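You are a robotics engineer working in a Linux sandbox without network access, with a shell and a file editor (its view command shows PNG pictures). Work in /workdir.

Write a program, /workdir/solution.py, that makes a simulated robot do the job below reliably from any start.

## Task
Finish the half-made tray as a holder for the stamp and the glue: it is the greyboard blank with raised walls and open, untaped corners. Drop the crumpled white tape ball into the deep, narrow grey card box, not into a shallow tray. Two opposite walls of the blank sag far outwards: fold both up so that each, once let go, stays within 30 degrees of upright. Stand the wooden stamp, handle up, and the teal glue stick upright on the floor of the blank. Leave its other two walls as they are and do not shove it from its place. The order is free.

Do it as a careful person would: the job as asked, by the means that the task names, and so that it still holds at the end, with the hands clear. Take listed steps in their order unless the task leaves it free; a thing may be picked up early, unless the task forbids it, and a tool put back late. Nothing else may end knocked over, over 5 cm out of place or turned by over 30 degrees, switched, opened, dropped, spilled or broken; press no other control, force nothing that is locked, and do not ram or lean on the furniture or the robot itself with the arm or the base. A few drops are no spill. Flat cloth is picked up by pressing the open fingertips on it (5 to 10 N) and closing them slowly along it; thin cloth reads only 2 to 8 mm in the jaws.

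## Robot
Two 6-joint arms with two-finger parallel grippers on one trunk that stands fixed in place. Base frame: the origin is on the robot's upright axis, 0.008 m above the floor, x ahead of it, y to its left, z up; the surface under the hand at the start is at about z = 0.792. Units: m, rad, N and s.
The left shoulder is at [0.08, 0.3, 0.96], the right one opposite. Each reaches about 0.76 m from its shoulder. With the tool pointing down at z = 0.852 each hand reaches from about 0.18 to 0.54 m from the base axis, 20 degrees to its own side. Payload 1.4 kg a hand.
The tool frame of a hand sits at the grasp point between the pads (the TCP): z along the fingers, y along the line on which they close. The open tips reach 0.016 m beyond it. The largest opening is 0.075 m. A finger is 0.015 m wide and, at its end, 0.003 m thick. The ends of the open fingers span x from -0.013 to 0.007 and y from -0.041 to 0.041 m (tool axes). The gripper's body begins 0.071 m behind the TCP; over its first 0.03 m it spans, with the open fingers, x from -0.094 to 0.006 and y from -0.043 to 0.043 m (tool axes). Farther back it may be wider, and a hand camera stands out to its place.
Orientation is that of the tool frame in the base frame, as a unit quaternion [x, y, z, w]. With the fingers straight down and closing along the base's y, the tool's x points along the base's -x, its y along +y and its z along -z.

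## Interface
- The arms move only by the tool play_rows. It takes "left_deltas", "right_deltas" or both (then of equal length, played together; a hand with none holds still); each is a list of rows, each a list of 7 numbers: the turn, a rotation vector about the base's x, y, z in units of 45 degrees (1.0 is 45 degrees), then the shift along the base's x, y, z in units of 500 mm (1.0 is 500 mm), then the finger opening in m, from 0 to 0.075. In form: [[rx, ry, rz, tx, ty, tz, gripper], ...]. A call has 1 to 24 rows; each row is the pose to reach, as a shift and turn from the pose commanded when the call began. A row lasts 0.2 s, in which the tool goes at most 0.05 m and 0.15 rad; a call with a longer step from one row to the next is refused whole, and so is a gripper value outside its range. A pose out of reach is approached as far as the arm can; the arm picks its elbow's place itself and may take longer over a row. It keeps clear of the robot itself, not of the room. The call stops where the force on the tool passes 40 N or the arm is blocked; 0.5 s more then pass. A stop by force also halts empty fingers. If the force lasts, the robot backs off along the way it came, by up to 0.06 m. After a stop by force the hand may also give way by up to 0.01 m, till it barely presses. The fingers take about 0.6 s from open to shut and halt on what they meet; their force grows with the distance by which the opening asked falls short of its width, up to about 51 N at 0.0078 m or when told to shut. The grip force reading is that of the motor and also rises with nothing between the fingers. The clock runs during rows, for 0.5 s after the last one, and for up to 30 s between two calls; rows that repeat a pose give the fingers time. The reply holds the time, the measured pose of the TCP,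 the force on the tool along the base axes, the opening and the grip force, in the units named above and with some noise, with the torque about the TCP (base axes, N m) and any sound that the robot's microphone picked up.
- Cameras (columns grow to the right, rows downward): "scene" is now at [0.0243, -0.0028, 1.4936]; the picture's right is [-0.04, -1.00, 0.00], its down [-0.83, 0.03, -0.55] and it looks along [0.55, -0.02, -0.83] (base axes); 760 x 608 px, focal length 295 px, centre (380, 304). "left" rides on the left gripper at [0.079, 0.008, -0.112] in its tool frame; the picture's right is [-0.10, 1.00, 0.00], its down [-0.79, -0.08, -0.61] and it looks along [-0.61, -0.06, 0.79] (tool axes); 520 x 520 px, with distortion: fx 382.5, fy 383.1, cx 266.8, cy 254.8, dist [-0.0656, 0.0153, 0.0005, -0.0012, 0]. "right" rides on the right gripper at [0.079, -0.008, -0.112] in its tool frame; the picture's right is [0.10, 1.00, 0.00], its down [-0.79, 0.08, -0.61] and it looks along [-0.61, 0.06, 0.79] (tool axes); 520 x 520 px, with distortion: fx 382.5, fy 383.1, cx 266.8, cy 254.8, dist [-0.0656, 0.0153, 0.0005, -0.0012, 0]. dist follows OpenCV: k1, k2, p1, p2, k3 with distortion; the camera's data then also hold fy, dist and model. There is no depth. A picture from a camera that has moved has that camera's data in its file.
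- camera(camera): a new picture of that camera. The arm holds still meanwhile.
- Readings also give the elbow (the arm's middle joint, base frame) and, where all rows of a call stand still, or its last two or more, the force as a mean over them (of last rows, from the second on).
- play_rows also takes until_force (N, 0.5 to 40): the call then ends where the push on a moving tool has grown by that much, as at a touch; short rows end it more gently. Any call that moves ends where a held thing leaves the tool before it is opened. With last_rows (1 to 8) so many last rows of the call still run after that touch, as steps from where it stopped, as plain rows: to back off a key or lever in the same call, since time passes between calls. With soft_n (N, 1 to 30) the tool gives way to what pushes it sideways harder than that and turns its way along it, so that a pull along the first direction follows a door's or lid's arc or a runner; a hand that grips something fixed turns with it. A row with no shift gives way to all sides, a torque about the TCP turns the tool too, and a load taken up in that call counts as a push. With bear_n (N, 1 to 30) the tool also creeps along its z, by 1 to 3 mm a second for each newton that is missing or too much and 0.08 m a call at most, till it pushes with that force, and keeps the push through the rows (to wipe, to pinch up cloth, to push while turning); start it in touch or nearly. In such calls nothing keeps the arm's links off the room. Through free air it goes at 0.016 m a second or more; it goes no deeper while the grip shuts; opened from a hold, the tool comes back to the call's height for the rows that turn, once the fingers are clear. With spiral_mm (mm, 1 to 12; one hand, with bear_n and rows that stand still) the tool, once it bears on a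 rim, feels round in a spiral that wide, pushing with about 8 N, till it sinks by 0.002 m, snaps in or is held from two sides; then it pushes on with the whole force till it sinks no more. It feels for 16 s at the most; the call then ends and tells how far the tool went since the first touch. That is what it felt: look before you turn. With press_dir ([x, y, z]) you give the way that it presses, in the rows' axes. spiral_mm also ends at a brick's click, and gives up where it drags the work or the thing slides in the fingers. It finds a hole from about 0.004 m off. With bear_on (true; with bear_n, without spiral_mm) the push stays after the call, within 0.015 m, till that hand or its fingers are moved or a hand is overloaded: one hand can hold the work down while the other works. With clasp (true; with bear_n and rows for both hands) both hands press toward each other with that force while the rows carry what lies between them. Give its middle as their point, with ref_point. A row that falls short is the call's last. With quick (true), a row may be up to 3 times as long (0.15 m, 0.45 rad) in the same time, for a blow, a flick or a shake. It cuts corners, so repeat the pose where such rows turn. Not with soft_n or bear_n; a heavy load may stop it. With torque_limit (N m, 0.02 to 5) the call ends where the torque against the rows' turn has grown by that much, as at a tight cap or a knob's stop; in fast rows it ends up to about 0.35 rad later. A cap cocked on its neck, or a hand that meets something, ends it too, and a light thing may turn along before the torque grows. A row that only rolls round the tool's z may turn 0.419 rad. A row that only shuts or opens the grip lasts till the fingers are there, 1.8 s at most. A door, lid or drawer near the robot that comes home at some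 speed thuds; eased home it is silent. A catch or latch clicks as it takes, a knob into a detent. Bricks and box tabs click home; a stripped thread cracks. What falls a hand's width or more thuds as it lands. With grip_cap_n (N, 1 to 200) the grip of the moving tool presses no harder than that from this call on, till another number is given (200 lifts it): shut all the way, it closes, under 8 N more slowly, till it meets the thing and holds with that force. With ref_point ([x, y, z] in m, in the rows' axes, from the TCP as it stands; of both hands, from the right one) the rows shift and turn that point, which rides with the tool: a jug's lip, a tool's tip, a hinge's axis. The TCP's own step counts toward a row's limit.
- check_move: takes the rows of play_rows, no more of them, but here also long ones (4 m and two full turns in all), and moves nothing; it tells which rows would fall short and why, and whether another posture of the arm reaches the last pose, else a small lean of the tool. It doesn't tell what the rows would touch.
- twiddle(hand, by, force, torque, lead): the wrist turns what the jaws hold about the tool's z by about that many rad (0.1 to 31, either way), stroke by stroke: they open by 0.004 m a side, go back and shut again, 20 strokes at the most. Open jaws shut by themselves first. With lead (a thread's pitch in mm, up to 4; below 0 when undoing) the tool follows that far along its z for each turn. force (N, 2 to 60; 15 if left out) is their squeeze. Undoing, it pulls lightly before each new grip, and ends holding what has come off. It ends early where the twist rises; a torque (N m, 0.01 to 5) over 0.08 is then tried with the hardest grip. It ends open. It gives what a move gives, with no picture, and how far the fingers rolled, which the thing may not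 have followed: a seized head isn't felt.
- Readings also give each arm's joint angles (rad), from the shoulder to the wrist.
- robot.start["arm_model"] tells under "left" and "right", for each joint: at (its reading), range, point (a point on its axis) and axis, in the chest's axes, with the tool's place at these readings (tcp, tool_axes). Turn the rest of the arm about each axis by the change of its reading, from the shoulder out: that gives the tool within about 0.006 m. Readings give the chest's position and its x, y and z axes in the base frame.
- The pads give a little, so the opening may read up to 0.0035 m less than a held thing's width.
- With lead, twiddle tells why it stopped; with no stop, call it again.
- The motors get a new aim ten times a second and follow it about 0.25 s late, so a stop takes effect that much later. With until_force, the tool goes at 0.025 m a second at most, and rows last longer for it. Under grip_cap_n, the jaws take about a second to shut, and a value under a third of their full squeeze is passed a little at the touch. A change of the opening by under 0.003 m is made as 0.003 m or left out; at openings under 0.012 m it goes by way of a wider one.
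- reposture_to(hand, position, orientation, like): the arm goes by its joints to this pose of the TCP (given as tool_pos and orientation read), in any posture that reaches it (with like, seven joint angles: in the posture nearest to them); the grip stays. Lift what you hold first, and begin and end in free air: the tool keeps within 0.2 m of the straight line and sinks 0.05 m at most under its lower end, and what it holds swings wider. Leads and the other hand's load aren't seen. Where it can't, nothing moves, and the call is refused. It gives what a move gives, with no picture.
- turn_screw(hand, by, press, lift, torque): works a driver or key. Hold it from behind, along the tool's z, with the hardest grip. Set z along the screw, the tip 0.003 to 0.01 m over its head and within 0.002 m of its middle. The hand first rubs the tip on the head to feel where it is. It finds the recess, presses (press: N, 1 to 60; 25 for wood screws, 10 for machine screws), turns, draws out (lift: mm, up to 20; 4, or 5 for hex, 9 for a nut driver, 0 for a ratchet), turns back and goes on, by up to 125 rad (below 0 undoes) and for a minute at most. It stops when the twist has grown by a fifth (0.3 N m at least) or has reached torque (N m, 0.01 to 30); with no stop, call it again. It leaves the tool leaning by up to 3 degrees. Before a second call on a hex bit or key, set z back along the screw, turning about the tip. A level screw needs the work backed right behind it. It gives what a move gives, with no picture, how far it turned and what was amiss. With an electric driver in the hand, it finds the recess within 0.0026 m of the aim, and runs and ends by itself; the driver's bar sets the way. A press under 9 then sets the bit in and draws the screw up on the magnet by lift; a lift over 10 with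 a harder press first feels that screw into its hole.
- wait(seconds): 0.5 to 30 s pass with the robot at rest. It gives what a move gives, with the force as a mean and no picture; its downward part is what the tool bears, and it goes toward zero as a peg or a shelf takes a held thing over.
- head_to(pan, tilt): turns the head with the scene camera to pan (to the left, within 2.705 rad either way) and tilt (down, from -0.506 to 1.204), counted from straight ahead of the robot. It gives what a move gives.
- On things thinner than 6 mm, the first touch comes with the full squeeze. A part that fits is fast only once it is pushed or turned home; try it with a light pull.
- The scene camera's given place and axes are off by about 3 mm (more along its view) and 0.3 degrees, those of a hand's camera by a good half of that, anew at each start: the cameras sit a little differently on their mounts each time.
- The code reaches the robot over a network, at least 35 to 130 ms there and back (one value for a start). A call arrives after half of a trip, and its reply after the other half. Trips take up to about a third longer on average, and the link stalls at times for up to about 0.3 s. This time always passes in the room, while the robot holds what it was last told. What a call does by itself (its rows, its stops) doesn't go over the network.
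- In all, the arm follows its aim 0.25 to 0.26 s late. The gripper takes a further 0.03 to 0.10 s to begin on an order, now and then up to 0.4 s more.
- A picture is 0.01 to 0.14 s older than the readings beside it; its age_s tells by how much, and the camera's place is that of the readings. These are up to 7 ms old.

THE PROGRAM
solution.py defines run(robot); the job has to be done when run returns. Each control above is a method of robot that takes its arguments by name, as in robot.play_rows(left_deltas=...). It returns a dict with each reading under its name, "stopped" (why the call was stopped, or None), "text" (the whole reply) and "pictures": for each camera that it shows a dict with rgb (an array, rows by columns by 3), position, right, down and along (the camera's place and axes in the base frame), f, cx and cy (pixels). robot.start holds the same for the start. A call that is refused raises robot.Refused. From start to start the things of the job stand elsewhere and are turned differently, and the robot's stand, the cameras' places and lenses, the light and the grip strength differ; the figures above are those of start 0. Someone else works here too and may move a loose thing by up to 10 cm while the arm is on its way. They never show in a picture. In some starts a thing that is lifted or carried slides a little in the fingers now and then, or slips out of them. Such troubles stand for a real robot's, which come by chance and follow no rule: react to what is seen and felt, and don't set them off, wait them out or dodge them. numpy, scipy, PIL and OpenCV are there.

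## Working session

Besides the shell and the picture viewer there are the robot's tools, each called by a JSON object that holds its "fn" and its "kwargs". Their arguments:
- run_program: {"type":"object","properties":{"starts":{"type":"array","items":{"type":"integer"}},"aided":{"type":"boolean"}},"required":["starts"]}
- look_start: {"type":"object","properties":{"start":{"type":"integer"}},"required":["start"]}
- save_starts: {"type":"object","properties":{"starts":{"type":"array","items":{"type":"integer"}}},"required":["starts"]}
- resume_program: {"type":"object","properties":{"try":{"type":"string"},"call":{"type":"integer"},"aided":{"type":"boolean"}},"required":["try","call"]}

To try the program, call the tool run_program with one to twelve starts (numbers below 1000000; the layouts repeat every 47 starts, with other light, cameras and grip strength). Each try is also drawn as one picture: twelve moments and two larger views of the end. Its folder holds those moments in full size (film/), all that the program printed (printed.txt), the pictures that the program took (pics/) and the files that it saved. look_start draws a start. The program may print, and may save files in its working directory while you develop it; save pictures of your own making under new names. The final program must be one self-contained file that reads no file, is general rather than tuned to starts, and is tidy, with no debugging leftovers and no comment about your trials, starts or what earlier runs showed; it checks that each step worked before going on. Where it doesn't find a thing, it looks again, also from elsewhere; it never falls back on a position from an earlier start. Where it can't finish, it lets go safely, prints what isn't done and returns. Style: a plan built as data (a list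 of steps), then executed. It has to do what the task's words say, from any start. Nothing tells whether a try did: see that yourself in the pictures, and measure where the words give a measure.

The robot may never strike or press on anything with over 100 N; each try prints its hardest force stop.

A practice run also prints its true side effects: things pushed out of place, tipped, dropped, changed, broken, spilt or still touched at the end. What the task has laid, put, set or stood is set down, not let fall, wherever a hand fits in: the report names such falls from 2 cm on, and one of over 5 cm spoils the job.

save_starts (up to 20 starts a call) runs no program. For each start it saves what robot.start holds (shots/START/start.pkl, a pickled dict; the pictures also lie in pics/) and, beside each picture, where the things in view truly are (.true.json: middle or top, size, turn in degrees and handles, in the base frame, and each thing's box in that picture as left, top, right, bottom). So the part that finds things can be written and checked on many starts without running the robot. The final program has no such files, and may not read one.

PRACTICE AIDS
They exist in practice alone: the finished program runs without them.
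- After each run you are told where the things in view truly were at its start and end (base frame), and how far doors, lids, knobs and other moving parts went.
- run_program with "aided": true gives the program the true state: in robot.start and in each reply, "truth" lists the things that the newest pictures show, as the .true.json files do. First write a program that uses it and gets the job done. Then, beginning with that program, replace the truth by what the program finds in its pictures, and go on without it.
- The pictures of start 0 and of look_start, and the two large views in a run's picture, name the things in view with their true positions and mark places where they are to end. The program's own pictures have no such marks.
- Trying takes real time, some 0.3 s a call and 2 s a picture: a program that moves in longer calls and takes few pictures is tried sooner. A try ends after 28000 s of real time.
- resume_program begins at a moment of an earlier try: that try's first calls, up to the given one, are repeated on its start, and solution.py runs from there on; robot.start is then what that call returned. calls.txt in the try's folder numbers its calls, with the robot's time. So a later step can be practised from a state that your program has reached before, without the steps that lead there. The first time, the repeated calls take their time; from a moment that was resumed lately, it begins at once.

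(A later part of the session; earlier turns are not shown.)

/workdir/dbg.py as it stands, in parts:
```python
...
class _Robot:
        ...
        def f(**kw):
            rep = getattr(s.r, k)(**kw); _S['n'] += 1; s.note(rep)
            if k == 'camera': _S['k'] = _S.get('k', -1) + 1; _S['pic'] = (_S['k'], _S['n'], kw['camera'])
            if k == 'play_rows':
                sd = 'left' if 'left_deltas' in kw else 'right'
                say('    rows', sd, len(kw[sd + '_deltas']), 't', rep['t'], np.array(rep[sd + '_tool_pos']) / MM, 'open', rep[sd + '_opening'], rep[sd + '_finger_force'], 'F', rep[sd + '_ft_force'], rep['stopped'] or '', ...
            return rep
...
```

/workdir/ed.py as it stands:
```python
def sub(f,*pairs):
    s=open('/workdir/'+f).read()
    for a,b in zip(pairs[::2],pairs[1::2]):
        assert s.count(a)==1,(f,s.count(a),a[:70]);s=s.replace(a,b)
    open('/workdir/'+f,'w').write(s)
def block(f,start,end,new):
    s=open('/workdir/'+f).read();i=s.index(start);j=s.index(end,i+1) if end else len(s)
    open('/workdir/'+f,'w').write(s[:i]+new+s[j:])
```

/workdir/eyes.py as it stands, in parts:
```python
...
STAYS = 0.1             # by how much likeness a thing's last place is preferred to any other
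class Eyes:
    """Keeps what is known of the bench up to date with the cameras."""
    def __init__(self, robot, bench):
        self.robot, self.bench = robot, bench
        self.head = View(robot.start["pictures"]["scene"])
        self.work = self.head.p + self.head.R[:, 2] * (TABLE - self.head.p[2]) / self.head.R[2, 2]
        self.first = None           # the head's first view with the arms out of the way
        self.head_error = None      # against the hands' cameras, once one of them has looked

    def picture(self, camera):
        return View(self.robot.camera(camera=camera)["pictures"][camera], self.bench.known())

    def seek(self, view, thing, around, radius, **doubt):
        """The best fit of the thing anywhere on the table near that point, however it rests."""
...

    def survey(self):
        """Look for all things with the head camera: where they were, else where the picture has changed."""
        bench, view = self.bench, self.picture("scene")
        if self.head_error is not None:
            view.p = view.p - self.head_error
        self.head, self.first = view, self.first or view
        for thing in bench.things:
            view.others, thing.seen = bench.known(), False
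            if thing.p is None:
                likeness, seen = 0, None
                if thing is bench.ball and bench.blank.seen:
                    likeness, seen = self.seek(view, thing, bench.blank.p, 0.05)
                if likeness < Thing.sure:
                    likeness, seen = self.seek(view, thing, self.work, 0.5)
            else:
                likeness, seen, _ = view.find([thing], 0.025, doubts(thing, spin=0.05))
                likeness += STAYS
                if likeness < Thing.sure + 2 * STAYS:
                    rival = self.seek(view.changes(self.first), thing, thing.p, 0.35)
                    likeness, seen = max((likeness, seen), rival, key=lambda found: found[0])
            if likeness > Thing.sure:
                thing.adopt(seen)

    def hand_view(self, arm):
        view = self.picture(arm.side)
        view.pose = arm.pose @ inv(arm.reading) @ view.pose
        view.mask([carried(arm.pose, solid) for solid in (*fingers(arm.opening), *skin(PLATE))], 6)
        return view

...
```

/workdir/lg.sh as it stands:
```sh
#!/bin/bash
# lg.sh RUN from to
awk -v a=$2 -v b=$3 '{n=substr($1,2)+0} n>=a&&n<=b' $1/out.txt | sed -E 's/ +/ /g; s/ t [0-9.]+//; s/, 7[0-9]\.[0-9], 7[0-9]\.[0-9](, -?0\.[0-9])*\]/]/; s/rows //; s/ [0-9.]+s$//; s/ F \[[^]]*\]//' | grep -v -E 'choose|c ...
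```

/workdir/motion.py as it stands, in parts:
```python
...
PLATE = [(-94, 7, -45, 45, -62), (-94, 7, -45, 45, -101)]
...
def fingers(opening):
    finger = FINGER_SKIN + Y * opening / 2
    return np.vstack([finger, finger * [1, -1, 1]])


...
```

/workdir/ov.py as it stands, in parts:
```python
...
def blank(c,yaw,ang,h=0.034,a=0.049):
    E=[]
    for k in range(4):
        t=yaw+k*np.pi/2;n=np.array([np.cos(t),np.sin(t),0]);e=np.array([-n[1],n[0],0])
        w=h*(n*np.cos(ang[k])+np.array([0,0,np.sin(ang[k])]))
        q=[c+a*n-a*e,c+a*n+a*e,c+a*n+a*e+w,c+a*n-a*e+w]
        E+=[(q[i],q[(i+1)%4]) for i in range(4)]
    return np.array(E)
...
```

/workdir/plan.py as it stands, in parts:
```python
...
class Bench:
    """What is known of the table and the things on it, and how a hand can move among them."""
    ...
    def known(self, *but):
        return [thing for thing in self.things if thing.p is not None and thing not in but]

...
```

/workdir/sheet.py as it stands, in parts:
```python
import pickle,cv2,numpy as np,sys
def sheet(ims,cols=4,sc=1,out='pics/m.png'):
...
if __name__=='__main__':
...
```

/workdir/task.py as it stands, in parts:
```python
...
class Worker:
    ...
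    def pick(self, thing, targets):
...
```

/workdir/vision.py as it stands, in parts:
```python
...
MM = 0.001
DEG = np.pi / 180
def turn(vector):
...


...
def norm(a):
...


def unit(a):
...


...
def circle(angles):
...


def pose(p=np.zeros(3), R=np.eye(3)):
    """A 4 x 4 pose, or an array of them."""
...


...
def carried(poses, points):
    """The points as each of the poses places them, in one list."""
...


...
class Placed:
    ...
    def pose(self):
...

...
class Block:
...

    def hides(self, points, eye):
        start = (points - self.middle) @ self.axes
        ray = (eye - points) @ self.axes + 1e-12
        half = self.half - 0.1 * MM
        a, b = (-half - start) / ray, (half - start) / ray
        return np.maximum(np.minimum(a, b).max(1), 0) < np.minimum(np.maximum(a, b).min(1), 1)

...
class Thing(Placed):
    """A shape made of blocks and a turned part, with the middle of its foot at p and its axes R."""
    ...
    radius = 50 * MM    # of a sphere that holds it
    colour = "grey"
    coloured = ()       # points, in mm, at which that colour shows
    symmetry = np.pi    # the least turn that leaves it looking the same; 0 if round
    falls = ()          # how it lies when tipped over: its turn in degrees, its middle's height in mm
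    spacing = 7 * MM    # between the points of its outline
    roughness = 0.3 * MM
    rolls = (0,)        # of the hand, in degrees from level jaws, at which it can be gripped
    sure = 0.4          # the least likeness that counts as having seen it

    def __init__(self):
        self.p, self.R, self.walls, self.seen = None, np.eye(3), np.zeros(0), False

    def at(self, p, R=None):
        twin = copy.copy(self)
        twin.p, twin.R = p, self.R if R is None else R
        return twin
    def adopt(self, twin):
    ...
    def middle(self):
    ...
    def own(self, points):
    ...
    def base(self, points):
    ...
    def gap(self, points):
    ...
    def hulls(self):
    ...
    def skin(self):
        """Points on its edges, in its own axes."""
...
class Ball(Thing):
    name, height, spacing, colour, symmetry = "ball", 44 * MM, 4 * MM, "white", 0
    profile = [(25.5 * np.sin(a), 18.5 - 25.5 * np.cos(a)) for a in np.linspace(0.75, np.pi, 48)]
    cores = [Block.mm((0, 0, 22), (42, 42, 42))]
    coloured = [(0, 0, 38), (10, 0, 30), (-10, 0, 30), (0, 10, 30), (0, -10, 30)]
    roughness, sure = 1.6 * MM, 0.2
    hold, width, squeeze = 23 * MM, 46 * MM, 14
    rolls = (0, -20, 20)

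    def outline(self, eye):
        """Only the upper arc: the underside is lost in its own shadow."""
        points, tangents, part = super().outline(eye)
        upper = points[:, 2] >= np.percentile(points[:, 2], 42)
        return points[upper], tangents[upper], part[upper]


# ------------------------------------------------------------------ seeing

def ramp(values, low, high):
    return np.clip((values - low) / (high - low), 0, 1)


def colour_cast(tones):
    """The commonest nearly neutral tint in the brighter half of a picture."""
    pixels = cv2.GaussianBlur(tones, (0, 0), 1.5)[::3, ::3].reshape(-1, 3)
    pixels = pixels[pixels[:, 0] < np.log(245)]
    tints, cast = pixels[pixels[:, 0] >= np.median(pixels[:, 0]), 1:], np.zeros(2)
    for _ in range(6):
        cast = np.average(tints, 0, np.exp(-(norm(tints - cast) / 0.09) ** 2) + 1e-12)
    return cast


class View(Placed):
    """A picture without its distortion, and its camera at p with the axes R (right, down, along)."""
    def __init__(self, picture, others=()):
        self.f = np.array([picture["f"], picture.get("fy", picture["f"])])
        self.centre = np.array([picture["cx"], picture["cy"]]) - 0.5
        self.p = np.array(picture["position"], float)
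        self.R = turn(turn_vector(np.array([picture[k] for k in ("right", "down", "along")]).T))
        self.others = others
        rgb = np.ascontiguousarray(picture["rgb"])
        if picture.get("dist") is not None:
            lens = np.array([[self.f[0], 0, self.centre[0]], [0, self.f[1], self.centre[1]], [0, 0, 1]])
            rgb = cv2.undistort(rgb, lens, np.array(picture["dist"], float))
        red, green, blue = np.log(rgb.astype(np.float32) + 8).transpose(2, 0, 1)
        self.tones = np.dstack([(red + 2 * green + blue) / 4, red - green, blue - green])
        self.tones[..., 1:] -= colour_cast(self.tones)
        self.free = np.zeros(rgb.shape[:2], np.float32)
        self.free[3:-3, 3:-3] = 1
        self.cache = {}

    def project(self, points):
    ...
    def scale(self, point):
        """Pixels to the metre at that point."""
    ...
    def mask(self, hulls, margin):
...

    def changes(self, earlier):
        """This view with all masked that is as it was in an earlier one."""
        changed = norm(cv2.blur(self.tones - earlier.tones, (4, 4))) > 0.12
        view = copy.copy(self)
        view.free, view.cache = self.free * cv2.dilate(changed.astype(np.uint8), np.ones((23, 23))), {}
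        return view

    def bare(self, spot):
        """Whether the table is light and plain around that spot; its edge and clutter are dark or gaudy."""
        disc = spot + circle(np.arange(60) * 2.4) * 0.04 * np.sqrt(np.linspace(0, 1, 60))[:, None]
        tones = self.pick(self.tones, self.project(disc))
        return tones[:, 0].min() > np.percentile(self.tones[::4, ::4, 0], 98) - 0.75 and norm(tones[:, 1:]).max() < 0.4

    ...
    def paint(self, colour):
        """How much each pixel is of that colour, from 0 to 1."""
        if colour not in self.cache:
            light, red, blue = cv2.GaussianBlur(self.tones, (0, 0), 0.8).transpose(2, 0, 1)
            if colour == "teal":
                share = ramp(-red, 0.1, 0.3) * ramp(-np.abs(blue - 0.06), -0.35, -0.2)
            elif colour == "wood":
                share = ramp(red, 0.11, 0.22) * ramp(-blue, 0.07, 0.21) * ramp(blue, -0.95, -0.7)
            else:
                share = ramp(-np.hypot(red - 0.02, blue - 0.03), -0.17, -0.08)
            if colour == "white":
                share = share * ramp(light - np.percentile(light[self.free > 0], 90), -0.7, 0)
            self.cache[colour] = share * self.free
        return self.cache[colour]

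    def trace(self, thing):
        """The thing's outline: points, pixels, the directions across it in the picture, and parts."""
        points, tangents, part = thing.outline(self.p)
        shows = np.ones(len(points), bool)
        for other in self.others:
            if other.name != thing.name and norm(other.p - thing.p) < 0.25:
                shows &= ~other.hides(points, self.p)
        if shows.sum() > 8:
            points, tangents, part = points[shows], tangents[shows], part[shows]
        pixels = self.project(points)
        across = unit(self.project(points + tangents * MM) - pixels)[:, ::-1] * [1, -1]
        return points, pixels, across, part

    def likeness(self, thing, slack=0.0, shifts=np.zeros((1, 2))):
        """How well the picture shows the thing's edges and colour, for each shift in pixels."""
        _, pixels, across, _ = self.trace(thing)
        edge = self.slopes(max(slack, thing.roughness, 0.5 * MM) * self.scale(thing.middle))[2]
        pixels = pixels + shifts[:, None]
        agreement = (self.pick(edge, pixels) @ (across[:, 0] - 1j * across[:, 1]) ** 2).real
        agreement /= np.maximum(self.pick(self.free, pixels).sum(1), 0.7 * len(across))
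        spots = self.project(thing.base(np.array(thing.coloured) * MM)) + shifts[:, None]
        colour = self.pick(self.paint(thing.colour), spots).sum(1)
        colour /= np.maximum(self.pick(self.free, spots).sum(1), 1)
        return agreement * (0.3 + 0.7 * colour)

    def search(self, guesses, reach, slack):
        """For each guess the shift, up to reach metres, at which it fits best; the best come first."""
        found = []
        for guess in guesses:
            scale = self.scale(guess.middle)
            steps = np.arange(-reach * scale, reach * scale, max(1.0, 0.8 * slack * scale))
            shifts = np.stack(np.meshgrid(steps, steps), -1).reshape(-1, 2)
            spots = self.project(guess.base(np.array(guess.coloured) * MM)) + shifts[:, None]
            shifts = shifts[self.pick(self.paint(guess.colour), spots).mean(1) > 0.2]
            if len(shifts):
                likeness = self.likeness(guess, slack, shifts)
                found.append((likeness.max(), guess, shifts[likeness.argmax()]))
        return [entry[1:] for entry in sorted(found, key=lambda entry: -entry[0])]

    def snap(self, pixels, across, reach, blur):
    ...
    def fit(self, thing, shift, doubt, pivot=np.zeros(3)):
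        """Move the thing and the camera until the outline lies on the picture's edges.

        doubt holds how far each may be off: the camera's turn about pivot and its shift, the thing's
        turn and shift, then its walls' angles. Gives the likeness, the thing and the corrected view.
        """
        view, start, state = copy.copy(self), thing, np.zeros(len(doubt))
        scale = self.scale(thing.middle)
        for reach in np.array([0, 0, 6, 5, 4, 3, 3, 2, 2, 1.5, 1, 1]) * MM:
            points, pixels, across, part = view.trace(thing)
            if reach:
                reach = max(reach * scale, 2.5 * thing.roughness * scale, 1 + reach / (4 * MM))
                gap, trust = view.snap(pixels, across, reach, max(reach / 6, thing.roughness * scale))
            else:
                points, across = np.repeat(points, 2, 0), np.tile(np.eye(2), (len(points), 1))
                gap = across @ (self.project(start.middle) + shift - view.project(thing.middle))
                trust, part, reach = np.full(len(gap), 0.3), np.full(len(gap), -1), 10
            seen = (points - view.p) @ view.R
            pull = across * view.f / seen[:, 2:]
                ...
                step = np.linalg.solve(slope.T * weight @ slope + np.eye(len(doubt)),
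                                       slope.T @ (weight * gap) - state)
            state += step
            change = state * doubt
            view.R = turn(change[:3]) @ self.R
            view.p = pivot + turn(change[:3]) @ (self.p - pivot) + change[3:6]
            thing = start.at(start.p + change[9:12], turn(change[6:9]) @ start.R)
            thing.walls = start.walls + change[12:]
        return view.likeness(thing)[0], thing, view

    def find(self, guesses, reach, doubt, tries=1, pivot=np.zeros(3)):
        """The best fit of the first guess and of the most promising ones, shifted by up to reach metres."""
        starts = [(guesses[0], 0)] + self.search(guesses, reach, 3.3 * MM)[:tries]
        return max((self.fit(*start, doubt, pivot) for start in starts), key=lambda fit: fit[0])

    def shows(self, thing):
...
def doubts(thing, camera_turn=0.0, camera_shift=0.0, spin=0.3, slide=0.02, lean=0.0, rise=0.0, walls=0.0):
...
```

View /workdir/pics/m.png

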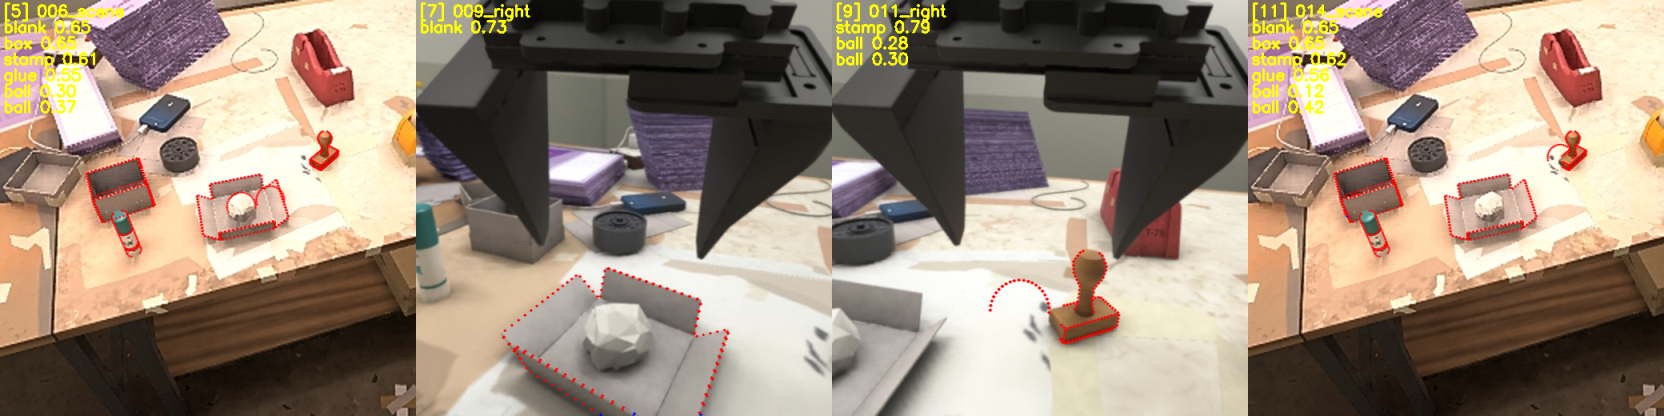

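```bash
cd /workdir && grep -n -E "TROUBLE|set_aside|pick|fold |recover" runs/019_start17/out.txt | tr '\n' ' '; echo; n=$(grep -m1 recover runs/019_start17/out.txt | sed -E 's/\[([0-9]+)\].*/\1/'); ./lg.sh runs/019_start17 $((n-7)) $((n+3)) 150 | grep -v -E "find (box|stamp|ball)|arm \["; echo; ./lg.sh runs/019_start17 96 102 150 | grep -v -E "find (box|glue|ball)"; echo;  ./lg.sh runs/019_start9 127 129 150
```

```text
11:[5] pick ball  73:[29] fold 3 74:[29] choose   fold the wall 86:[33] choose   fold the wall 121:[50] fold 1 122:[50] choose   fold the wall 130:[52] choose   fold the wall 131:[52] TROUBLE there is no way to fold the wall 132:[52] set_aside glue 133:[52] pick glue  179:[71] fold 1 180:[71] choose   fold the wall 187:[73] choose   fold the wall 222:[91] pick stamp  277:[113] pick glue  301:[122] recover 311:[124] pick glue  
[115] find blank x1 0.65 at [611.5 -76.7 822.9] moved [2.3 2.2 0. ] lean 0 [71.7 74.5 72.4 74.9] err [ 3.5 -1.7 -0.8] tilt 0
[115] find glue x1 0.75 at [534.5 79.3 854.7] moved [-1.5 1.6 0. ] lean 0 err [ 1.5 -1.7 -0.3] tilt 0
[116] left 3 [483.7 77.5 909.1] open 0.0628 0.2 true [533. 81. 855.] y-25 t0 
[116] look left glue
[117] find glue x1 0.71 at [530.3 78. 854.7] moved [-4.2 -1.2 0. ] lean 0 err [-2.7 -3. -0.3] tilt 0
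[118] left 4 [530. 81.6 877.2] open 0.0628 0.1 true [533. 81. 855.] y-25 t0 
[119] left 2 [533.5 80.1 879.2] open 0.0239 14.8 true [533. 81. 855.] y-26 t0 
[120] left 4 [532.6 81.2 926.7] open 0.0239 14.3 true [532. 82. 900.] y-23 t0 
[121] left 15 [527.6 75.5 956.4] open 0.0 41.9 stopped in row 4 (left hand): the held thing left the tool; the commanded pose is now the measured one 
[122] left 2 [527.4 75.3 956.2] open 0.0 41.5 true [519. 84. 855.] y-23 t0 
[122] recover
[123] left 17 [186.6 524.6 995.4] open 0.0 41.8 true [519. 84. 855.] y-23 t0 
[123] survey
[124] find blank x1 0.68 at [609.2 -79.1 822.9] moved [-2.3 -2.4 0. ] lean 0 [71.7 74.5 72.4 74.9] err [ 1.2 -4.1 -0.8] tilt 0
[124] find glue x1 0.59 at [521.9 80.7 854.7] moved [-0.3 6.7 0. ] lean 0 err [ 2.9 -3.3 -0.3] tilt 0
[124] pick glue 
[125] left 15 [438. 97.9 965.6] open 0.0725 0.1 true [519. 84. 855.] y-23 t0 
[125] look left glue

[96] right 4 [ 761.5 -123.5 865.3] open 0.0687 0.1 true [ 761. -126. 844.] y77 t0 
[97] right 1 [ 763.1 -125.8 866.1] open 0.0687 0.0 true [ 761. -126. 844.] y77 t0 
[98] right 1 [ 762.1 -122.7 866.3] open 0.0687 0.2 true [ 761. -126. 844.] y77 t0 
[99] MOVED lot stamp [-7. 2. 2.] yaw 0.0 tilt 9
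[99] right 2 [ 760.6 -122.9 861.5] open 0.0267 21.4 true [ 754. -124. 846.] y77 t9 
[100] right 4 [ 758.1 -123.7 900.3] open 0.0252 20.9 true [ 751. -129. 871.] y81 t2 
[101] right 14 [488.9 -19. 939.2] open 0.025 26.0 true [469. -6. 917.] y38 t31 
[101] look right blank
[102] find stamp x1 0.68 at [478.2 -7.3 914.7] moved [-10.3 1.9 -6.5] lean 30 err [ 9.2 -1.3 -2.3] tilt 31
[102] find blank x9 0.79 at [613. -77.6 822.9] moved [3.7 1.6 0. ] lean 0 [71.8 74.2 72.2 74.1] err [ 6. -2.6 -0.8] tilt 0
[102] arm [ 1.9 -0.4 3.6] [ 0.7 -2.1 -1.1] table 806.2
[102] set_down right 

[127] right 4 [559.3 -73.3 932.1] open 0.0418 0.0 true [583. -44. 860.] y101 t0 
[128] right 7 [512.7 -66.9 988.8] open 0.0747 0.1 true [583. -44. 860.] y101 t0 
[128] look right blank glue
[129] find box x1 0.65 at [602.9 139.1 838.1] moved [-1.3 3.8 0. ] lean 0 err [ 2.9 4.1 -1.9] tilt 0
[129] find blank x9 0.29 at [554.8 -66.4 824.9] moved [-5.5 3.2 0. ] lean 0 [71.7 78.7 72.2 74.6] err [-1.2 4.6 -1.9] tilt 0
[129] find blank x814 0.39 at [563.6 -66.3 824.9] moved [120.2 42.3 0. ] lean 0 [71.7 76.3 72.2 75. ] err [ 7.6 4.7 -1.9] tilt 0
[129] TROUBLE the blank is not where it was
[129] recover
```

```bash
cd /workdir && ls runs | tr '\n' ' ' | cut -c1-1500; cat > data.py <<'E'
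from eyes import *
import glob,json,pickle,sys,os
from PIL import Image
np.set_printoptions(precision=2,suppress=True,linewidth=200)
def load(f):
    J=json.load(open(f[:-3]+'json'));J['rgb']=np.array(Image.open(f).convert('RGB'));return J
def states(pat):
    for d in sorted(glob.glob(pat)):
        if not os.path.exists(d+'/states.pkl'):continue
        pics=sorted(glob.glob(d+'/pics/*.png'))[3:]
        for s in pickle.load(open(d+'/states.pkl','rb')) or []:
            if s['pic']<len(pics):s['file']=pics[s['pic']];s['run']=d[5:];yield s
def true_things(s):
    out={}
    for t in Bench().things:
        T=s['truth'].get(t.name)
        if T is None:continue
        z=s['truth']['blank']['centre'][2]-.001
        t.p=np.r_[T['centre'][:2],z];t.R=turn(Z*(T['yaw']+90*(t.name=='blank'))*DEG);t.up=T['centre'][2]-z;t.tilt=T['tilt']
        if t.name=='blank':t.walls=s['things']['blank'][2]
        out[t.name]=t
    return out
def view_of(s):
    J=load(s['file']);v=View(J,[]);v.rgb=J['rgb'];a=s['arm']
    if a:
        v.rgb=cv2.undistort(v.rgb,np.array([[J['f'],0,J['cx']],[0,J['fy'],J['cy']],[0,0,1]]),np.array(J['dist'],float))
        P=pose(a['offset'])@a['reading']@a['twist'];v.pose=P@inv(a['reading'])@v.pose;v.tool=P
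        v.mask([carried(P,x) for x in (*fingers(a['opening']),*skin(PLATE))],6)
    return v
E
cat > t_b1.py <<'E'
from data import *
from sheet import sheet
H,G=[],[];seen=set()
for s in states('runs/01[459]_*'):
    T=true_things(s);b=T['ball']
    if b.up>.03:continue
    key=(s['run'],bool(s['arm']),norm(b.p-T['blank'].p)<.05)
    if key in seen:continue
    v=view_of(s)
    if s['arm'] and not v.shows(b):continue
    seen.add(key);c=v.project(b.middle);r=int(v.scale(b.middle)*.05)
    (G if s['arm'] else H).append(cv2.resize(cv2.getRectSubPix(v.rgb,(2*r,2*r),tuple(c))[...,::-1],(90,90),interpolation=cv2.INTER_CUBIC))
sheet(H+G,16)
E
OMP_NUM_THREADS=1 python3 t_b1.py
```

```text
003_start14 005_start0 006_start0 007_start1 007_start2 007_start3 007_start5 007_start6 008_start0 009_start0 010_start0 011_start0 012_start0 013_start0 013_start19 013_start3 013_start31 014_start10 014_start11 014_start12 014_start2 014_start4 014_start5 014_start7 014_start8 015_start4701 015_start4714 015_start4719 015_start4721 015_start4737 015_start4742 016_start4714 017_start4714 019_start14 019_start17 019_start3 019_start31 019_start39 019_start46 019_start4701 019_start4721 019_start9 
```

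View /workdir/pics/m.png

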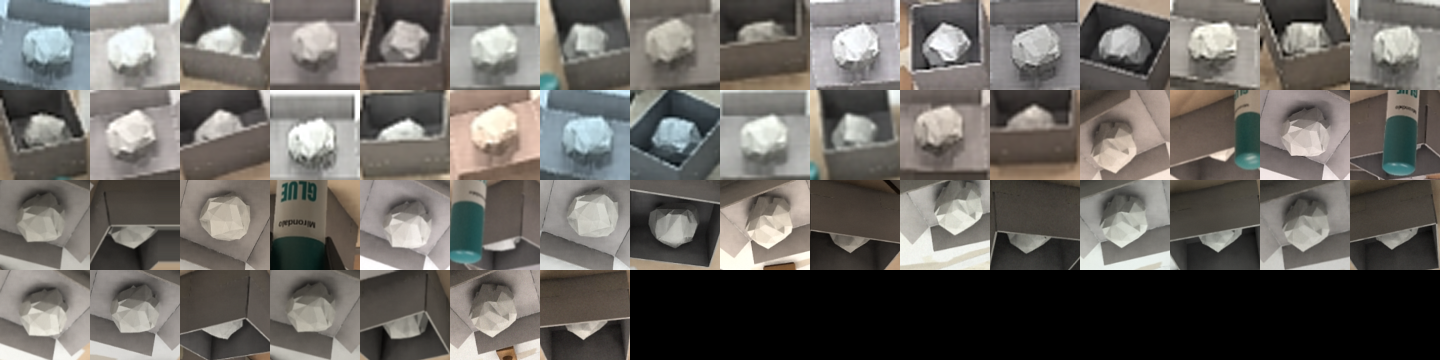

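```bash
cd /workdir && cat > t_b2.py <<'E'
from data import *
k=np.arange(160);zz=1-(2*k+1)/160;S=circle(k*2.4)*np.sqrt(1-zz**2)[:,None]+np.outer(zz,Z)
seen=set();out={}
for s in states('runs/01[459]_*'):
    T=true_things(s);b=T['ball']
    if b.up>.03:continue
    inb=norm(b.p-T['blank'].p)<.05;key=(s['run'],bool(s['arm']),inb,s['call'] if s['arm'] and inb else 0)
    if key in seen or (s['arm'] and (not inb or s['targets']!=['ball'])):continue
    v=view_of(s);v.others=list(T.values())
    if s['arm'] and not v.shows(b):continue
    seen.add(key)
    l,bb,w=v.find([T['blank' if inb else 'box']],.02,doubts(T['blank' if inb else 'box'],.02,.01,spin=.01,slide=0),1,v.p)
    l,b,_=w.find([b],.01,doubts(b))
    n=S[S@unit(w.p-b.middle)>.4];t=w.pick(w.tones,w.project(b.middle+n*.022));L=t[:,0]-t[:,0].mean();u=n[:,2]-n[:,2].mean()
    f=np.log(1.35+n[:,2]);f-=f.mean()
    out.setdefault(key[1:3],[]).append([l,L@u/norm(L)/norm(u),L@f/norm(L)/norm(f),L@u/(u@u),(L-u*(L@u)/(u@u)).std(),t[n[:,2]>.6,0].std(),norm(t[:,1:].mean(0)),norm(t[:,1:].std(0))])
for k,v in out.items():print(k,len(v));print(np.percentile(v,[0,10,50,100],axis=0))
E
OMP_NUM_THREADS=1 python3 t_b2.py
```

```text
Traceback (most recent call last):
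  File "/workdir/t_b2.py", line 8, in <module>
    if key in seen or (s['arm'] and (not inb or s['targets']!=['ball'])):continue
                                                ~^^^^^^^^^^^
KeyError: 'targets'
```

```bash
cd /workdir && sed -i "s/s\['targets'\]!=\['ball'\]/s.get('targets',['ball'] if s['what']=='look' and not s['arm']['held'] else 0)!=['ball']/" t_b2.py && OMP_NUM_THREADS=1 python3 t_b2.py
```

```text
(False, np.True_) 15
[[0.34 0.7  0.7  0.39 0.12 0.03 0.02 0.01]
 [0.45 0.71 0.75 0.47 0.13 0.05 0.03 0.01]
 [0.51 0.76 0.79 0.65 0.17 0.07 0.04 0.02]
 [0.62 0.89 0.91 0.85 0.27 0.12 0.07 0.07]]
(True, np.True_) 26
[[0.17 0.75 0.7  0.48 0.12 0.06 0.   0.01]
 [0.3  0.81 0.78 0.54 0.13 0.07 0.   0.01]
 [0.39 0.87 0.87 0.68 0.16 0.09 0.   0.02]
 [0.53 0.93 0.94 0.77 0.2  0.19 0.02 0.03]]
(False, np.False_) 13
[[0.4  0.76 0.74 0.64 0.15 0.08 0.03 0.02]
 [0.44 0.76 0.75 0.64 0.17 0.1  0.03 0.02]
 [0.59 0.79 0.77 0.76 0.19 0.16 0.04 0.03]
 [0.74 0.88 0.89 1.42 0.31 0.25 0.05 0.05]]
```

```bash
cd /workdir && python3 - <<'E'
from ed import *
sub('vision.py',
"""    coloured = [(0, 0, 38), (10, 0, 30), (-10, 0, 30), (0, 10, 30), (0, -10, 30)]
    roughness, sure = 1.6 * MM, 0.2
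""","""    normals = unit(circle(np.arange(120) * 2.4) + np.outer(np.tan(np.arcsin(np.linspace(-0.99, 0.99, 120))), Z))
    roughness, sure = 1.6 * MM, 0.2
""",
"""    name, height, spacing, colour, symmetry = "ball", 44 * MM, 4 * MM, "white", 0
""","""    name, height, spacing, symmetry = "ball", 44 * MM, 4 * MM, 0
""",
"""        return points[upper], tangents[upper], part[upper]
""","""        return points[upper], tangents[upper], part[upper]

    def colouring(self, view, shifts):
        \"\"\"It is as white as the paper around it, but creased, and darker down its near side.\"\"\"
        normals = self.normals[self.normals @ unit(view.p - self.middle) > 0.4]
        pixels = view.project(self.middle + normals * self.height / 2) + shifts[:, None]
        tones = view.pick(view.tones, pixels)
        light, up = tones[..., 0], normals[:, 2]
        shaded = (light * (up - up.mean()) / up.std()).mean(1) / np.hypot(light.std(1), 0.1)
        return (ramp(shaded, 0.3, 0.6) * ramp(light[:, up > 0.6].std(1), 0.015, 0.035)
                * ramp(-norm(tones[..., 1:].std(1)), -0.15, -0.06) * view.pick(view.free, pixels).mean(1) ** 0.5)
""",
"""    def hides(self, points, eye):
        points, eye = self.own(points), self.own(eye)
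""","""    def colouring(self, view, shifts):
        \"\"\"How far the view has its colour where it is, from 0 to 1, for each shift in pixels.\"\"\"
        pixels = view.project(self.base(np.array(self.coloured) * MM)) + shifts[:, None]
        return view.pick(view.paint(self.colour), pixels).sum(1) / np.maximum(view.pick(view.free, pixels).sum(1), 1)

    def hides(self, points, eye):
        points, eye = self.own(points), self.own(eye)
""",
"""            light, red, blue = cv2.GaussianBlur(self.tones, (0, 0), 0.8).transpose(2, 0, 1)
""","""            _, red, blue = cv2.GaussianBlur(self.tones, (0, 0), 0.8).transpose(2, 0, 1)
""",
"""            if colour == "white":
                share = share * ramp(light - np.percentile(light[self.free > 0], 90), -0.7, 0)
""","",
"""        spots = self.project(thing.base(np.array(thing.coloured) * MM)) + shifts[:, None]
        colour = self.pick(self.paint(thing.colour), spots).sum(1)
        colour /= np.maximum(self.pick(self.free, spots).sum(1), 1)
        return agreement * (0.3 + 0.7 * colour)
""","""        return agreement * (0.3 + 0.7 * thing.colouring(self, shifts))
""",
"""            spots = self.project(guess.base(np.array(guess.coloured) * MM)) + shifts[:, None]
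            shifts = shifts[self.pick(self.paint(guess.colour), spots).mean(1) > 0.2]
""","""            shifts = shifts[guess.colouring(self, shifts) > 0.2]
""")
E
cat > t_b3.py <<'E'
from data import *
from sheet import sheet
import time
seen=set();out={};bad=[];E=Eyes.__new__(Eyes);E.bench=Bench();hand=int(sys.argv[1])
for s in states(sys.argv[2]):
    T=true_things(s);b=T['ball']
    if b.up>.03 or bool(s['arm'])!=hand:continue
    inb=norm(b.p-T['box'].p)>.05;key=(s['run'],bool(s['arm']),inb,s['call'] if s['arm'] and inb else 0)
    if key in seen or (s['arm'] and (not inb or s.get('targets',['ball'] if s['what']=='look' and not s['arm']['held'] else 0)!=['ball'])):continue
    v=view_of(s);v.others=list(T.values());E.bench.table=b.p[2]
    if s['arm'] and not v.shows(b):continue
    seen.add(key)
    l,bb,w=v.find([T['blank' if inb else 'box']],.02,doubts(T['blank' if inb else 'box'],.02,.01,spin=.01,slide=0),1,v.p)
    l,b,_=w.find([b],.025,doubts(b),3);c=b.colouring(w,np.zeros((1,2)))[0]
    w.mask(b.hulls(),4);w.cache={};t0=time.time()
    f,fb=E.seek(w,b,b.p,.2 if hand else .5);fc=fb.colouring(w,np.zeros((1,2)))[0]
    for ll,x,cc,tag in((l,b,c,'T'),(f,fb,fc,'F')):
        r=min(int(w.scale(x.middle)*.05),300);im=cv2.resize(cv2.getRectSubPix(v.rgb,(2*r,2*r),tuple(np.clip(w.project(x.middle),0,519+240*(1-hand))))[...,::-1],(110,110));cv2.putText(im,f'{tag}{ll:.2f} {cc:.1f}',(2,14),0,.5,(0,0,255),1);bad.append((tag,ll,im))
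    out.setdefault(key[1:3],[]).append([l,c,f,fc,time.time()-t0])
for k,v in out.items():print(k,len(v));print(np.percentile(v,[0,10,50,90,100],axis=0).T)
sheet([x[2] for x in sorted([x for x in bad if x[0]=='T'],key=lambda x:x[1])[:4]+sorted([x for x in bad if x[0]=='F'],key=lambda x:-x[1])[:8]],12,out=f'pics/b{hand}.png')
E
export OMP_NUM_THREADS=1; python3 t_b3.py 0 'runs/01[459]_*' > a.txt 2>&1 & python3 t_b3.py 1 'runs/01[459]_*'; wait; cat a.txt; python3 -c "
import cv2,numpy as np;cv2.imwrite('pics/m.png',np.vstack([cv2.imread(f'pics/b{i}.png') for i in (0,1)]))"
```

```text
(True, np.True_) 26
[[0.18 0.38 0.49 0.56 0.64]
 [1.   1.   1.   1.   1.  ]
 [0.26 0.29 0.35 0.48 0.67]
 [0.63 0.67 0.88 0.97 1.  ]
 [0.57 0.61 0.8  1.09 1.15]]
(False, np.True_) 15
[[0.33 0.43 0.51 0.6  0.62]
 [0.33 0.79 1.   1.   1.  ]
 [0.3  0.31 0.35 0.52 0.6 ]
 [0.64 0.69 0.85 1.   1.  ]
 [0.68 0.68 0.78 0.93 1.04]]
(False, np.False_) 13
[[0.44 0.49 0.63 0.74 0.74]
 [1.   1.   1.   1.   1.  ]
 [0.25 0.26 0.34 0.49 0.52]
 [0.4  0.46 0.69 1.   1.  ]
 [0.7  0.71 0.78 0.9  1.1 ]]
```

View /workdir/pics/m.png

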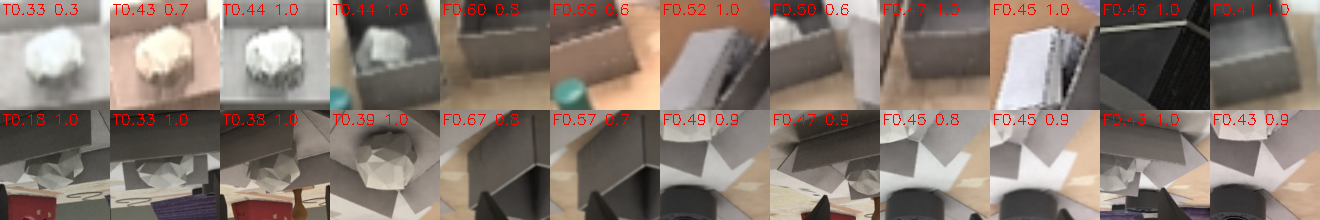

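```bash
cd /workdir && python3 - <<'E'
from ed import *
block('vision.py','''        """It is as white as the paper''','''

# ------------------------------------------------------------------ seeing''','''        """It is as white as the paper around it, but grows darker down its near side."""
        normals = self.normals[self.normals @ unit(view.p - self.middle) > 0.4]
        pixels = view.project(self.middle + normals * self.height / 2) + shifts[:, None]
        light, up = view.pick(view.tones[..., 0], pixels), normals[:, 2]
        shaded = (light * (up - up.mean()) / up.std()).mean(1) / np.hypot(light.std(1), 0.1)
        return ramp(shaded, 0.3, 0.6) * ramp(view.pick(view.paint(self.colour), pixels[:, up > 0.5]).mean(1), 0.3, 0.9)
''')
sub('vision.py',
"""    name, height, spacing, symmetry = "ball", 44 * MM, 4 * MM, 0
""","""    name, height, spacing, colour, symmetry = "ball", 44 * MM, 4 * MM, "white", 0
""",
"""    roughness, sure = 1.6 * MM, 0.2
""","""    roughness, sure, bulk = 1.6 * MM, 0.25, 14 * MM
""",
"""    sure = 0.4  ""","""    bulk = -1           # no other thing can be nearer than this to its middle
    sure = 0.4  """,
"""            _, red, blue = cv2""","""            light, red, blue = cv2""",
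"""            else:
                share = ramp(-np.hypot""","""            elif colour == "white":
                share = ramp(-np.hypot(red, blue), -0.3, -0.15) * ramp(light - np.percentile(light, 95), -0.8, -0.4)
            else:
                share = ramp(-np.hypot""",
"""        \"\"\"The thing's outline: points, pixels, the directions across it in the picture, and parts.\"\"\"
""","""        \"\"\"The thing's outline: points, pixels, directions across it, parts, and how many points are hidden.\"\"\"
""",
"""        return points, pixels, across, part
""","""        return points, pixels, across, part, np.sum(~shows)
""",
"""        _, pixels, across, _ = self.trace(thing)
""","""        _, pixels, across, _, hidden = self.trace(thing)
""",
"0.7 * len(across))","0.65 * (len(across) + hidden))",
"""            points, pixels, across, part = view.trace(thing)
""","""            points, pixels, across, part, _ = view.trace(thing)
""",
"""        return view.likeness(thing)[0], thing, view
""","""        clear = all(other.gap(thing.middle[None]) > thing.bulk for other in self.others if other.name != thing.name)
        return view.likeness(thing)[0] * clear, thing, view
""",
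"""        return [entry[1:] for entry in sorted(found, key=lambda entry: -entry[0])]
""","""        return [entry[1:] for entry in sorted(found, key=rank, reverse=True)]
""",
"""key=lambda fit: fit[0])""","""key=rank)""",
"""def colour_cast(tones):""","""def rank(found):
    \"\"\"A thing that lies pointing away looks like one that stands, so lying needs the better likeness.\"\"\"
    return found[0] - 0.1 * found[1].lean


def colour_cast(tones):""")
E
export OMP_NUM_THREADS=1; python3 t_b3.py 0 'runs/01[459]_*' > a.txt 2>&1 & python3 t_b3.py 1 'runs/01[459]_*'; wait; cat a.txt; python3 -c "
import cv2,numpy as np;cv2.imwrite('pics/m.png',np.vstack([cv2.imread(f'pics/b{i}.png') for i in (0,1)]))"
```

```text
(True, np.True_) 26
[[0.18 0.38 0.49 0.56 0.64]
 [0.92 1.   1.   1.   1.  ]
 [0.17 0.2  0.28 0.44 0.5 ]
 [0.34 0.55 0.92 1.   1.  ]
 [0.48 0.53 0.67 0.8  0.94]]
(False, np.True_) 15
[[0.44 0.49 0.53 0.6  0.62]
 [0.92 0.97 1.   1.   1.  ]
 [0.25 0.32 0.35 0.39 0.4 ]
 [0.7  0.76 0.97 1.   1.  ]
 [0.46 0.48 0.53 0.59 0.63]]
(False, np.False_) 13
[[0.44 0.49 0.62 0.71 0.74]
 [0.87 0.92 1.   1.   1.  ]
 [0.31 0.32 0.4  0.52 0.54]
 [0.66 0.71 0.95 1.   1.  ]
 [0.44 0.46 0.52 0.55 0.72]]
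```

View /workdir/pics/m.png

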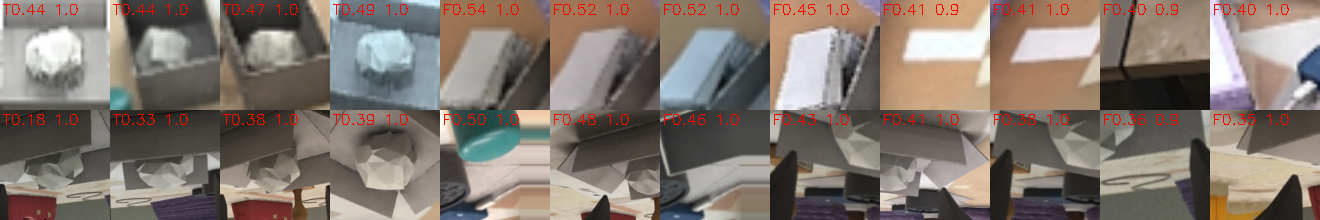

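```bash
cd /workdir && cat > t_ch.py <<'E'
from data import *
from sheet import sheet
R={}
for s in states(sys.argv[1]):
    if not s['arm']:R.setdefault(s['run'],[]).append(s)
ims=[]
for r,S in R.items():
    if len(S)<2:continue
    a,b=view_of(S[0]),view_of(S[-1]);m=b.changes(a).free;im=b.rgb[...,::-1].copy();im[m==0]//=3;ims.append((m[120:400,150:610].mean(),im[120:400,150:610]));print(r,round(m.mean(),2),np.median(b.tones-a.tones,(0,1)),end='; ')
sheet([i for _,i in sorted(ims,key=lambda x:-x[0])[:8]],4,.75)
E
OMP_NUM_THREADS=1 python3 t_ch.py 'runs/01[459]_*'
```

```text
015_start4701 0.04 [-0.01  0.   -0.  ]; 015_start4714 0.23 [-0.01 -0.    0.  ]; 015_start4719 0.1 [0. 0. 0.]; 015_start4721 0.15 [-0.02 -0.   -0.  ]; 015_start4737 0.13 [0. 0. 0.]; 015_start4742 0.22 [-0.  0.  0.]; 019_start14 0.19 [0. 0. 0.]; 019_start17 0.2 [-0.01 -0.    0.  ]; 019_start3 0.15 [-0.  0.  0.]; 019_start31 0.07 [0. 0. 0.]; 019_start39 0.11 [0. 0. 0.]; 019_start46 0.09 [-0.02  0.   -0.  ]; 019_start4701 0.1 [-0.01  0.    0.  ]; 019_start4721 0.15 [-0.02 -0.   -0.  ]; 019_start9 0.13 [-0.01  0.    0.  ]; 
```

View /workdir/pics/m.png

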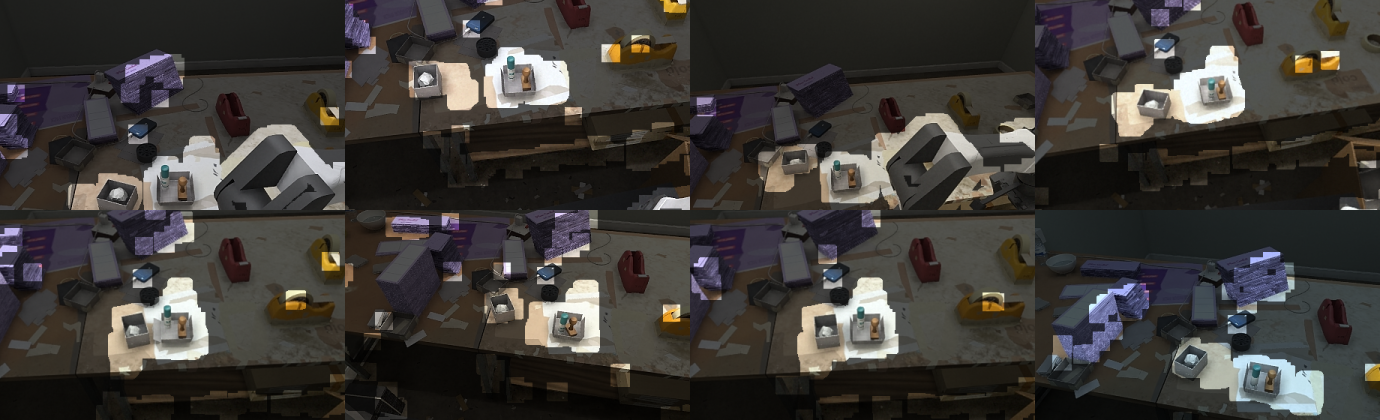

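```bash
cd /workdir && python3 - <<'E'
from ed import *
block('vision.py','    def changes(self','    def bare','''    def changes(self, earlier, but=()):
        """This view with all masked that is as it was in an earlier one, but for these hulls."""
        difference = cv2.blur(self.rgb.astype(np.float32) - earlier.rgb, (4, 4))
        view = copy.copy(self)
        view.free = (np.abs(difference).max(2) < 0.09 * np.percentile(self.rgb, 98)).astype(np.float32)
        view.mask(but, 1)
        view.free, view.cache = self.free * (1 - cv2.erode(view.free, np.ones((23, 23)))), {}
        return view

''')
sub('vision.py',"""        rgb = np.ascontiguousarray(picture["rgb"])
""","""        self.rgb = np.ascontiguousarray(picture["rgb"])
""","""            rgb = cv2.undistort(rgb,""","""            self.rgb = cv2.undistort(self.rgb,""","np.log(rgb.astype","np.log(self.rgb.astype")
block('eyes.py','    def survey(self)','    def hand_view','''    def survey(self):
        """Look for all things with the head camera: where they should be, else all around.

        Once seen, a thing can only be at its first place or where the picture has changed since.
        """
        bench, self.head = self.bench, self.picture("scene")
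        self.first = self.first or self.head
        error = 0 if self.head_error is None else self.head_error
        self.head.p = self.head.p - error
        for thing in bench.things:
            self.head.others, thing.seen = bench.known(), False
            view, found, spot = self.head, [], thing.p
            if thing.name in self.first_places:
                view = view.changes(self.first, [hull - error for hull in self.first_places[thing.name]])
            elif thing is bench.ball and spot is None:
                spot = bench.blank.p
            if spot is not None:
                likeness, seen, _ = view.find([thing.at(spot)], 0.025, doubts(thing, spin=0.05))
                found.append((likeness + STAYS, seen))
            if spot is None or likeness < thing.sure + STAYS:
                found.append(self.seek(view, thing, self.work if spot is None else spot, 0.5))
            likeness, seen = max(found, key=rank)
            if likeness > Thing.sure:
                thing.adopt(seen)
                self.first_places.setdefault(thing.name, [hull + error for hull in thing.hulls()])

''')
sub('eyes.py',"""        self.head_error = None ""","""        self.first_places = {}      # the hulls in which it first saw each thing
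        self.head_error = None """)
E
cat > t_sv.py <<'E'
# first survey on saved start pictures / on first run pictures
from data import *
import time
N={'blank':'greyboard blank','box':'deep card box','stamp':'lot stamp','glue':'glue stick','ball':'crumpled tape ball'}
class R:
    def __init__(s,J):s.start={'pictures':{'scene':J}}
    def camera(s,camera):return s.start
sc={}
_f=View.find
def f(self,g,*a,**k):
    r=_f(self,g,*a,**k);sc[r[1].name]=max(sc.get(r[1].name,0),r[0]);return r
View.find=f
allsc=[]
def go(name,J,T):
    sc.clear();b=Bench();e=Eyes(R(J),b);t0=time.time();e.survey();o='';row=[]
    for t in b.things:
        tr=T.get(t.name);err=norm(t.p[:2]-tr['centre'][:2])/MM if tr and t.seen else None
        ok=tr and t.seen and err<22 and t.lean<.2;row.append(sc[t.name] if ok else np.nan)
        if not ok or sc[t.name]<.47:o+=f' {t.name} {sc[t.name]:.2f} '+('hidden ' if not tr else '')+('unseen' if not t.seen else f'at {t.p[:2]} lean {t.lean:.1f}'+(f' err {err:.0f}' if tr else ''))+';'
    allsc.append(row+[time.time()-t0])
    if o:print(name,o,flush=True)
for a in sys.argv[1:]:
    if a.isdigit():
        T={t['name']:t for t in json.load(open(f'shots/{a}/pics/000_scene.true.json'))['things']};go(a,load(f'shots/{a}/pics/000_scene.png'),{k:T.get(v) for k,v in N.items()})
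    else:
        done=set()
        for s in states(a):
            if s['run'] not in done and not s['arm']:done.add(s['run']);go(s['run'],load(s['file']),s['truth'])
print(len(allsc));print(np.nanpercentile(allsc,[0,10,50,100],axis=0))
E
export OMP_NUM_THREADS=1; python3 t_sv.py $(seq 0 39) > a.txt 2>&1 & python3 t_sv.py $(seq 40 46) $(seq 5001 5019) 'runs/01[59]_*' > b.txt 2>&1; wait; cat a.txt b.txt
```

```text
Traceback (most recent call last):
  File "/workdir/t_sv.py", line 24, in <module>
    T={t['name']:t for t in json.load(open(f'shots/{a}/pics/000_scene.true.json'))['things']};go(a,load(f'shots/{a}/pics/000_scene.png'),{k:T.get(v) for k,v in N.items()})
                                                                                              ~~^^^^^^^^^^^^^^^^^^^^^^^^^^^^^^^^^^^^^^^^^^^^^^^^^^^^^^^^^^^^^^^^^^^^^^^^^^^
  File "/workdir/t_sv.py", line 15, in go
    sc.clear();b=Bench();e=Eyes(R(J),b);t0=time.time();e.survey();o='';row=[]
                           ~~~~^^^^^^^^
  File "/workdir/eyes.py", line 14, in __init__
    self.head = View(robot.start["pictures"]["scene"])
                ~~~~^^^^^^^^^^^^^^^^^^^^^^^^^^^^^^^^^^
  File "/workdir/vision.py", line 394, in __init__
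    self.free = np.zeros(rgb.shape[:2], np.float32)
                         ^^^
NameError: name 'rgb' is not defined. Did you mean: 'self.rgb'?
Traceback (most recent call last):
  File "/workdir/t_sv.py", line 24, in <module>
    T={t['name']:t for t in json.load(open(f'shots/{a}/pics/000_scene.true.json'))['things']};go(a,load(f'shots/{a}/pics/000_scene.png'),{k:T.get(v) for k,v in N.items()})
                                                                                              ~~^^^^^^^^^^^^^^^^^^^^^^^^^^^^^^^^^^^^^^^^^^^^^^^^^^^^^^^^^^^^^^^^^^^^^^^^^^^
  File "/workdir/t_sv.py", line 15, in go
    sc.clear();b=Bench();e=Eyes(R(J),b);t0=time.time();e.survey();o='';row=[]
                           ~~~~^^^^^^^^
  File "/workdir/eyes.py", line 14, in __init__
    self.head = View(robot.start["pictures"]["scene"])
                ~~~~^^^^^^^^^^^^^^^^^^^^^^^^^^^^^^^^^^
  File "/workdir/vision.py", line 394, in __init__
    self.free = np.zeros(rgb.shape[:2], np.float32)
                         ^^^
NameError: name 'rgb' is not defined. Did you mean: 'self.rgb'?
```

```bash
cd /workdir && sed -i 's/np.zeros(rgb.shape/np.zeros(self.rgb.shape/' vision.py && python3 - <<'E'
from ed import *
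sub('data.py',"v.rgb=J['rgb'];","","""        v.rgb=cv2.undistort(v.rgb,np.array([[J['f'],0,J['cx']],[0,J['fy'],J['cy']],[0,0,1]]),np.array(J['dist'],float))
""","")
E
export OMP_NUM_THREADS=1; timeout 560 python3 t_sv.py $(seq 0 39) > a.txt 2>&1 & timeout 560 python3 t_sv.py $(seq 40 46) $(seq 5001 5019) 'runs/01[59]_*' > b.txt 2>&1; wait; cat a.txt b.txt
```

```text
2  box 0.50 at [0.93 0.36] lean 0.0 err 337; glue 0.14 unseen;
5  ball 0.44 at [ 0.56 -0.01] lean 0.0 err 11;
6  glue 0.33 unseen;
11  box 0.54 at [1.   0.17] lean 0.0 err 361;
14  blank 0.40 at [ 0.54 -0.74] lean 0.0 err 320; box 0.36 unseen; stamp 0.25 hidden unseen; ball 0.40 unseen;
20  box 0.43 at [0.58 0.16] lean 0.0 err 9;
43  stamp 0.33 unseen;
5002  ball 0.40 at [ 0.56 -0.08] lean 0.0 err 6;
5004  glue 0.47 at [0.54 0.24] lean 0.0 err 9;
5011  glue 0.45 at [0.62 0.27] lean 0.0 err 1;
```

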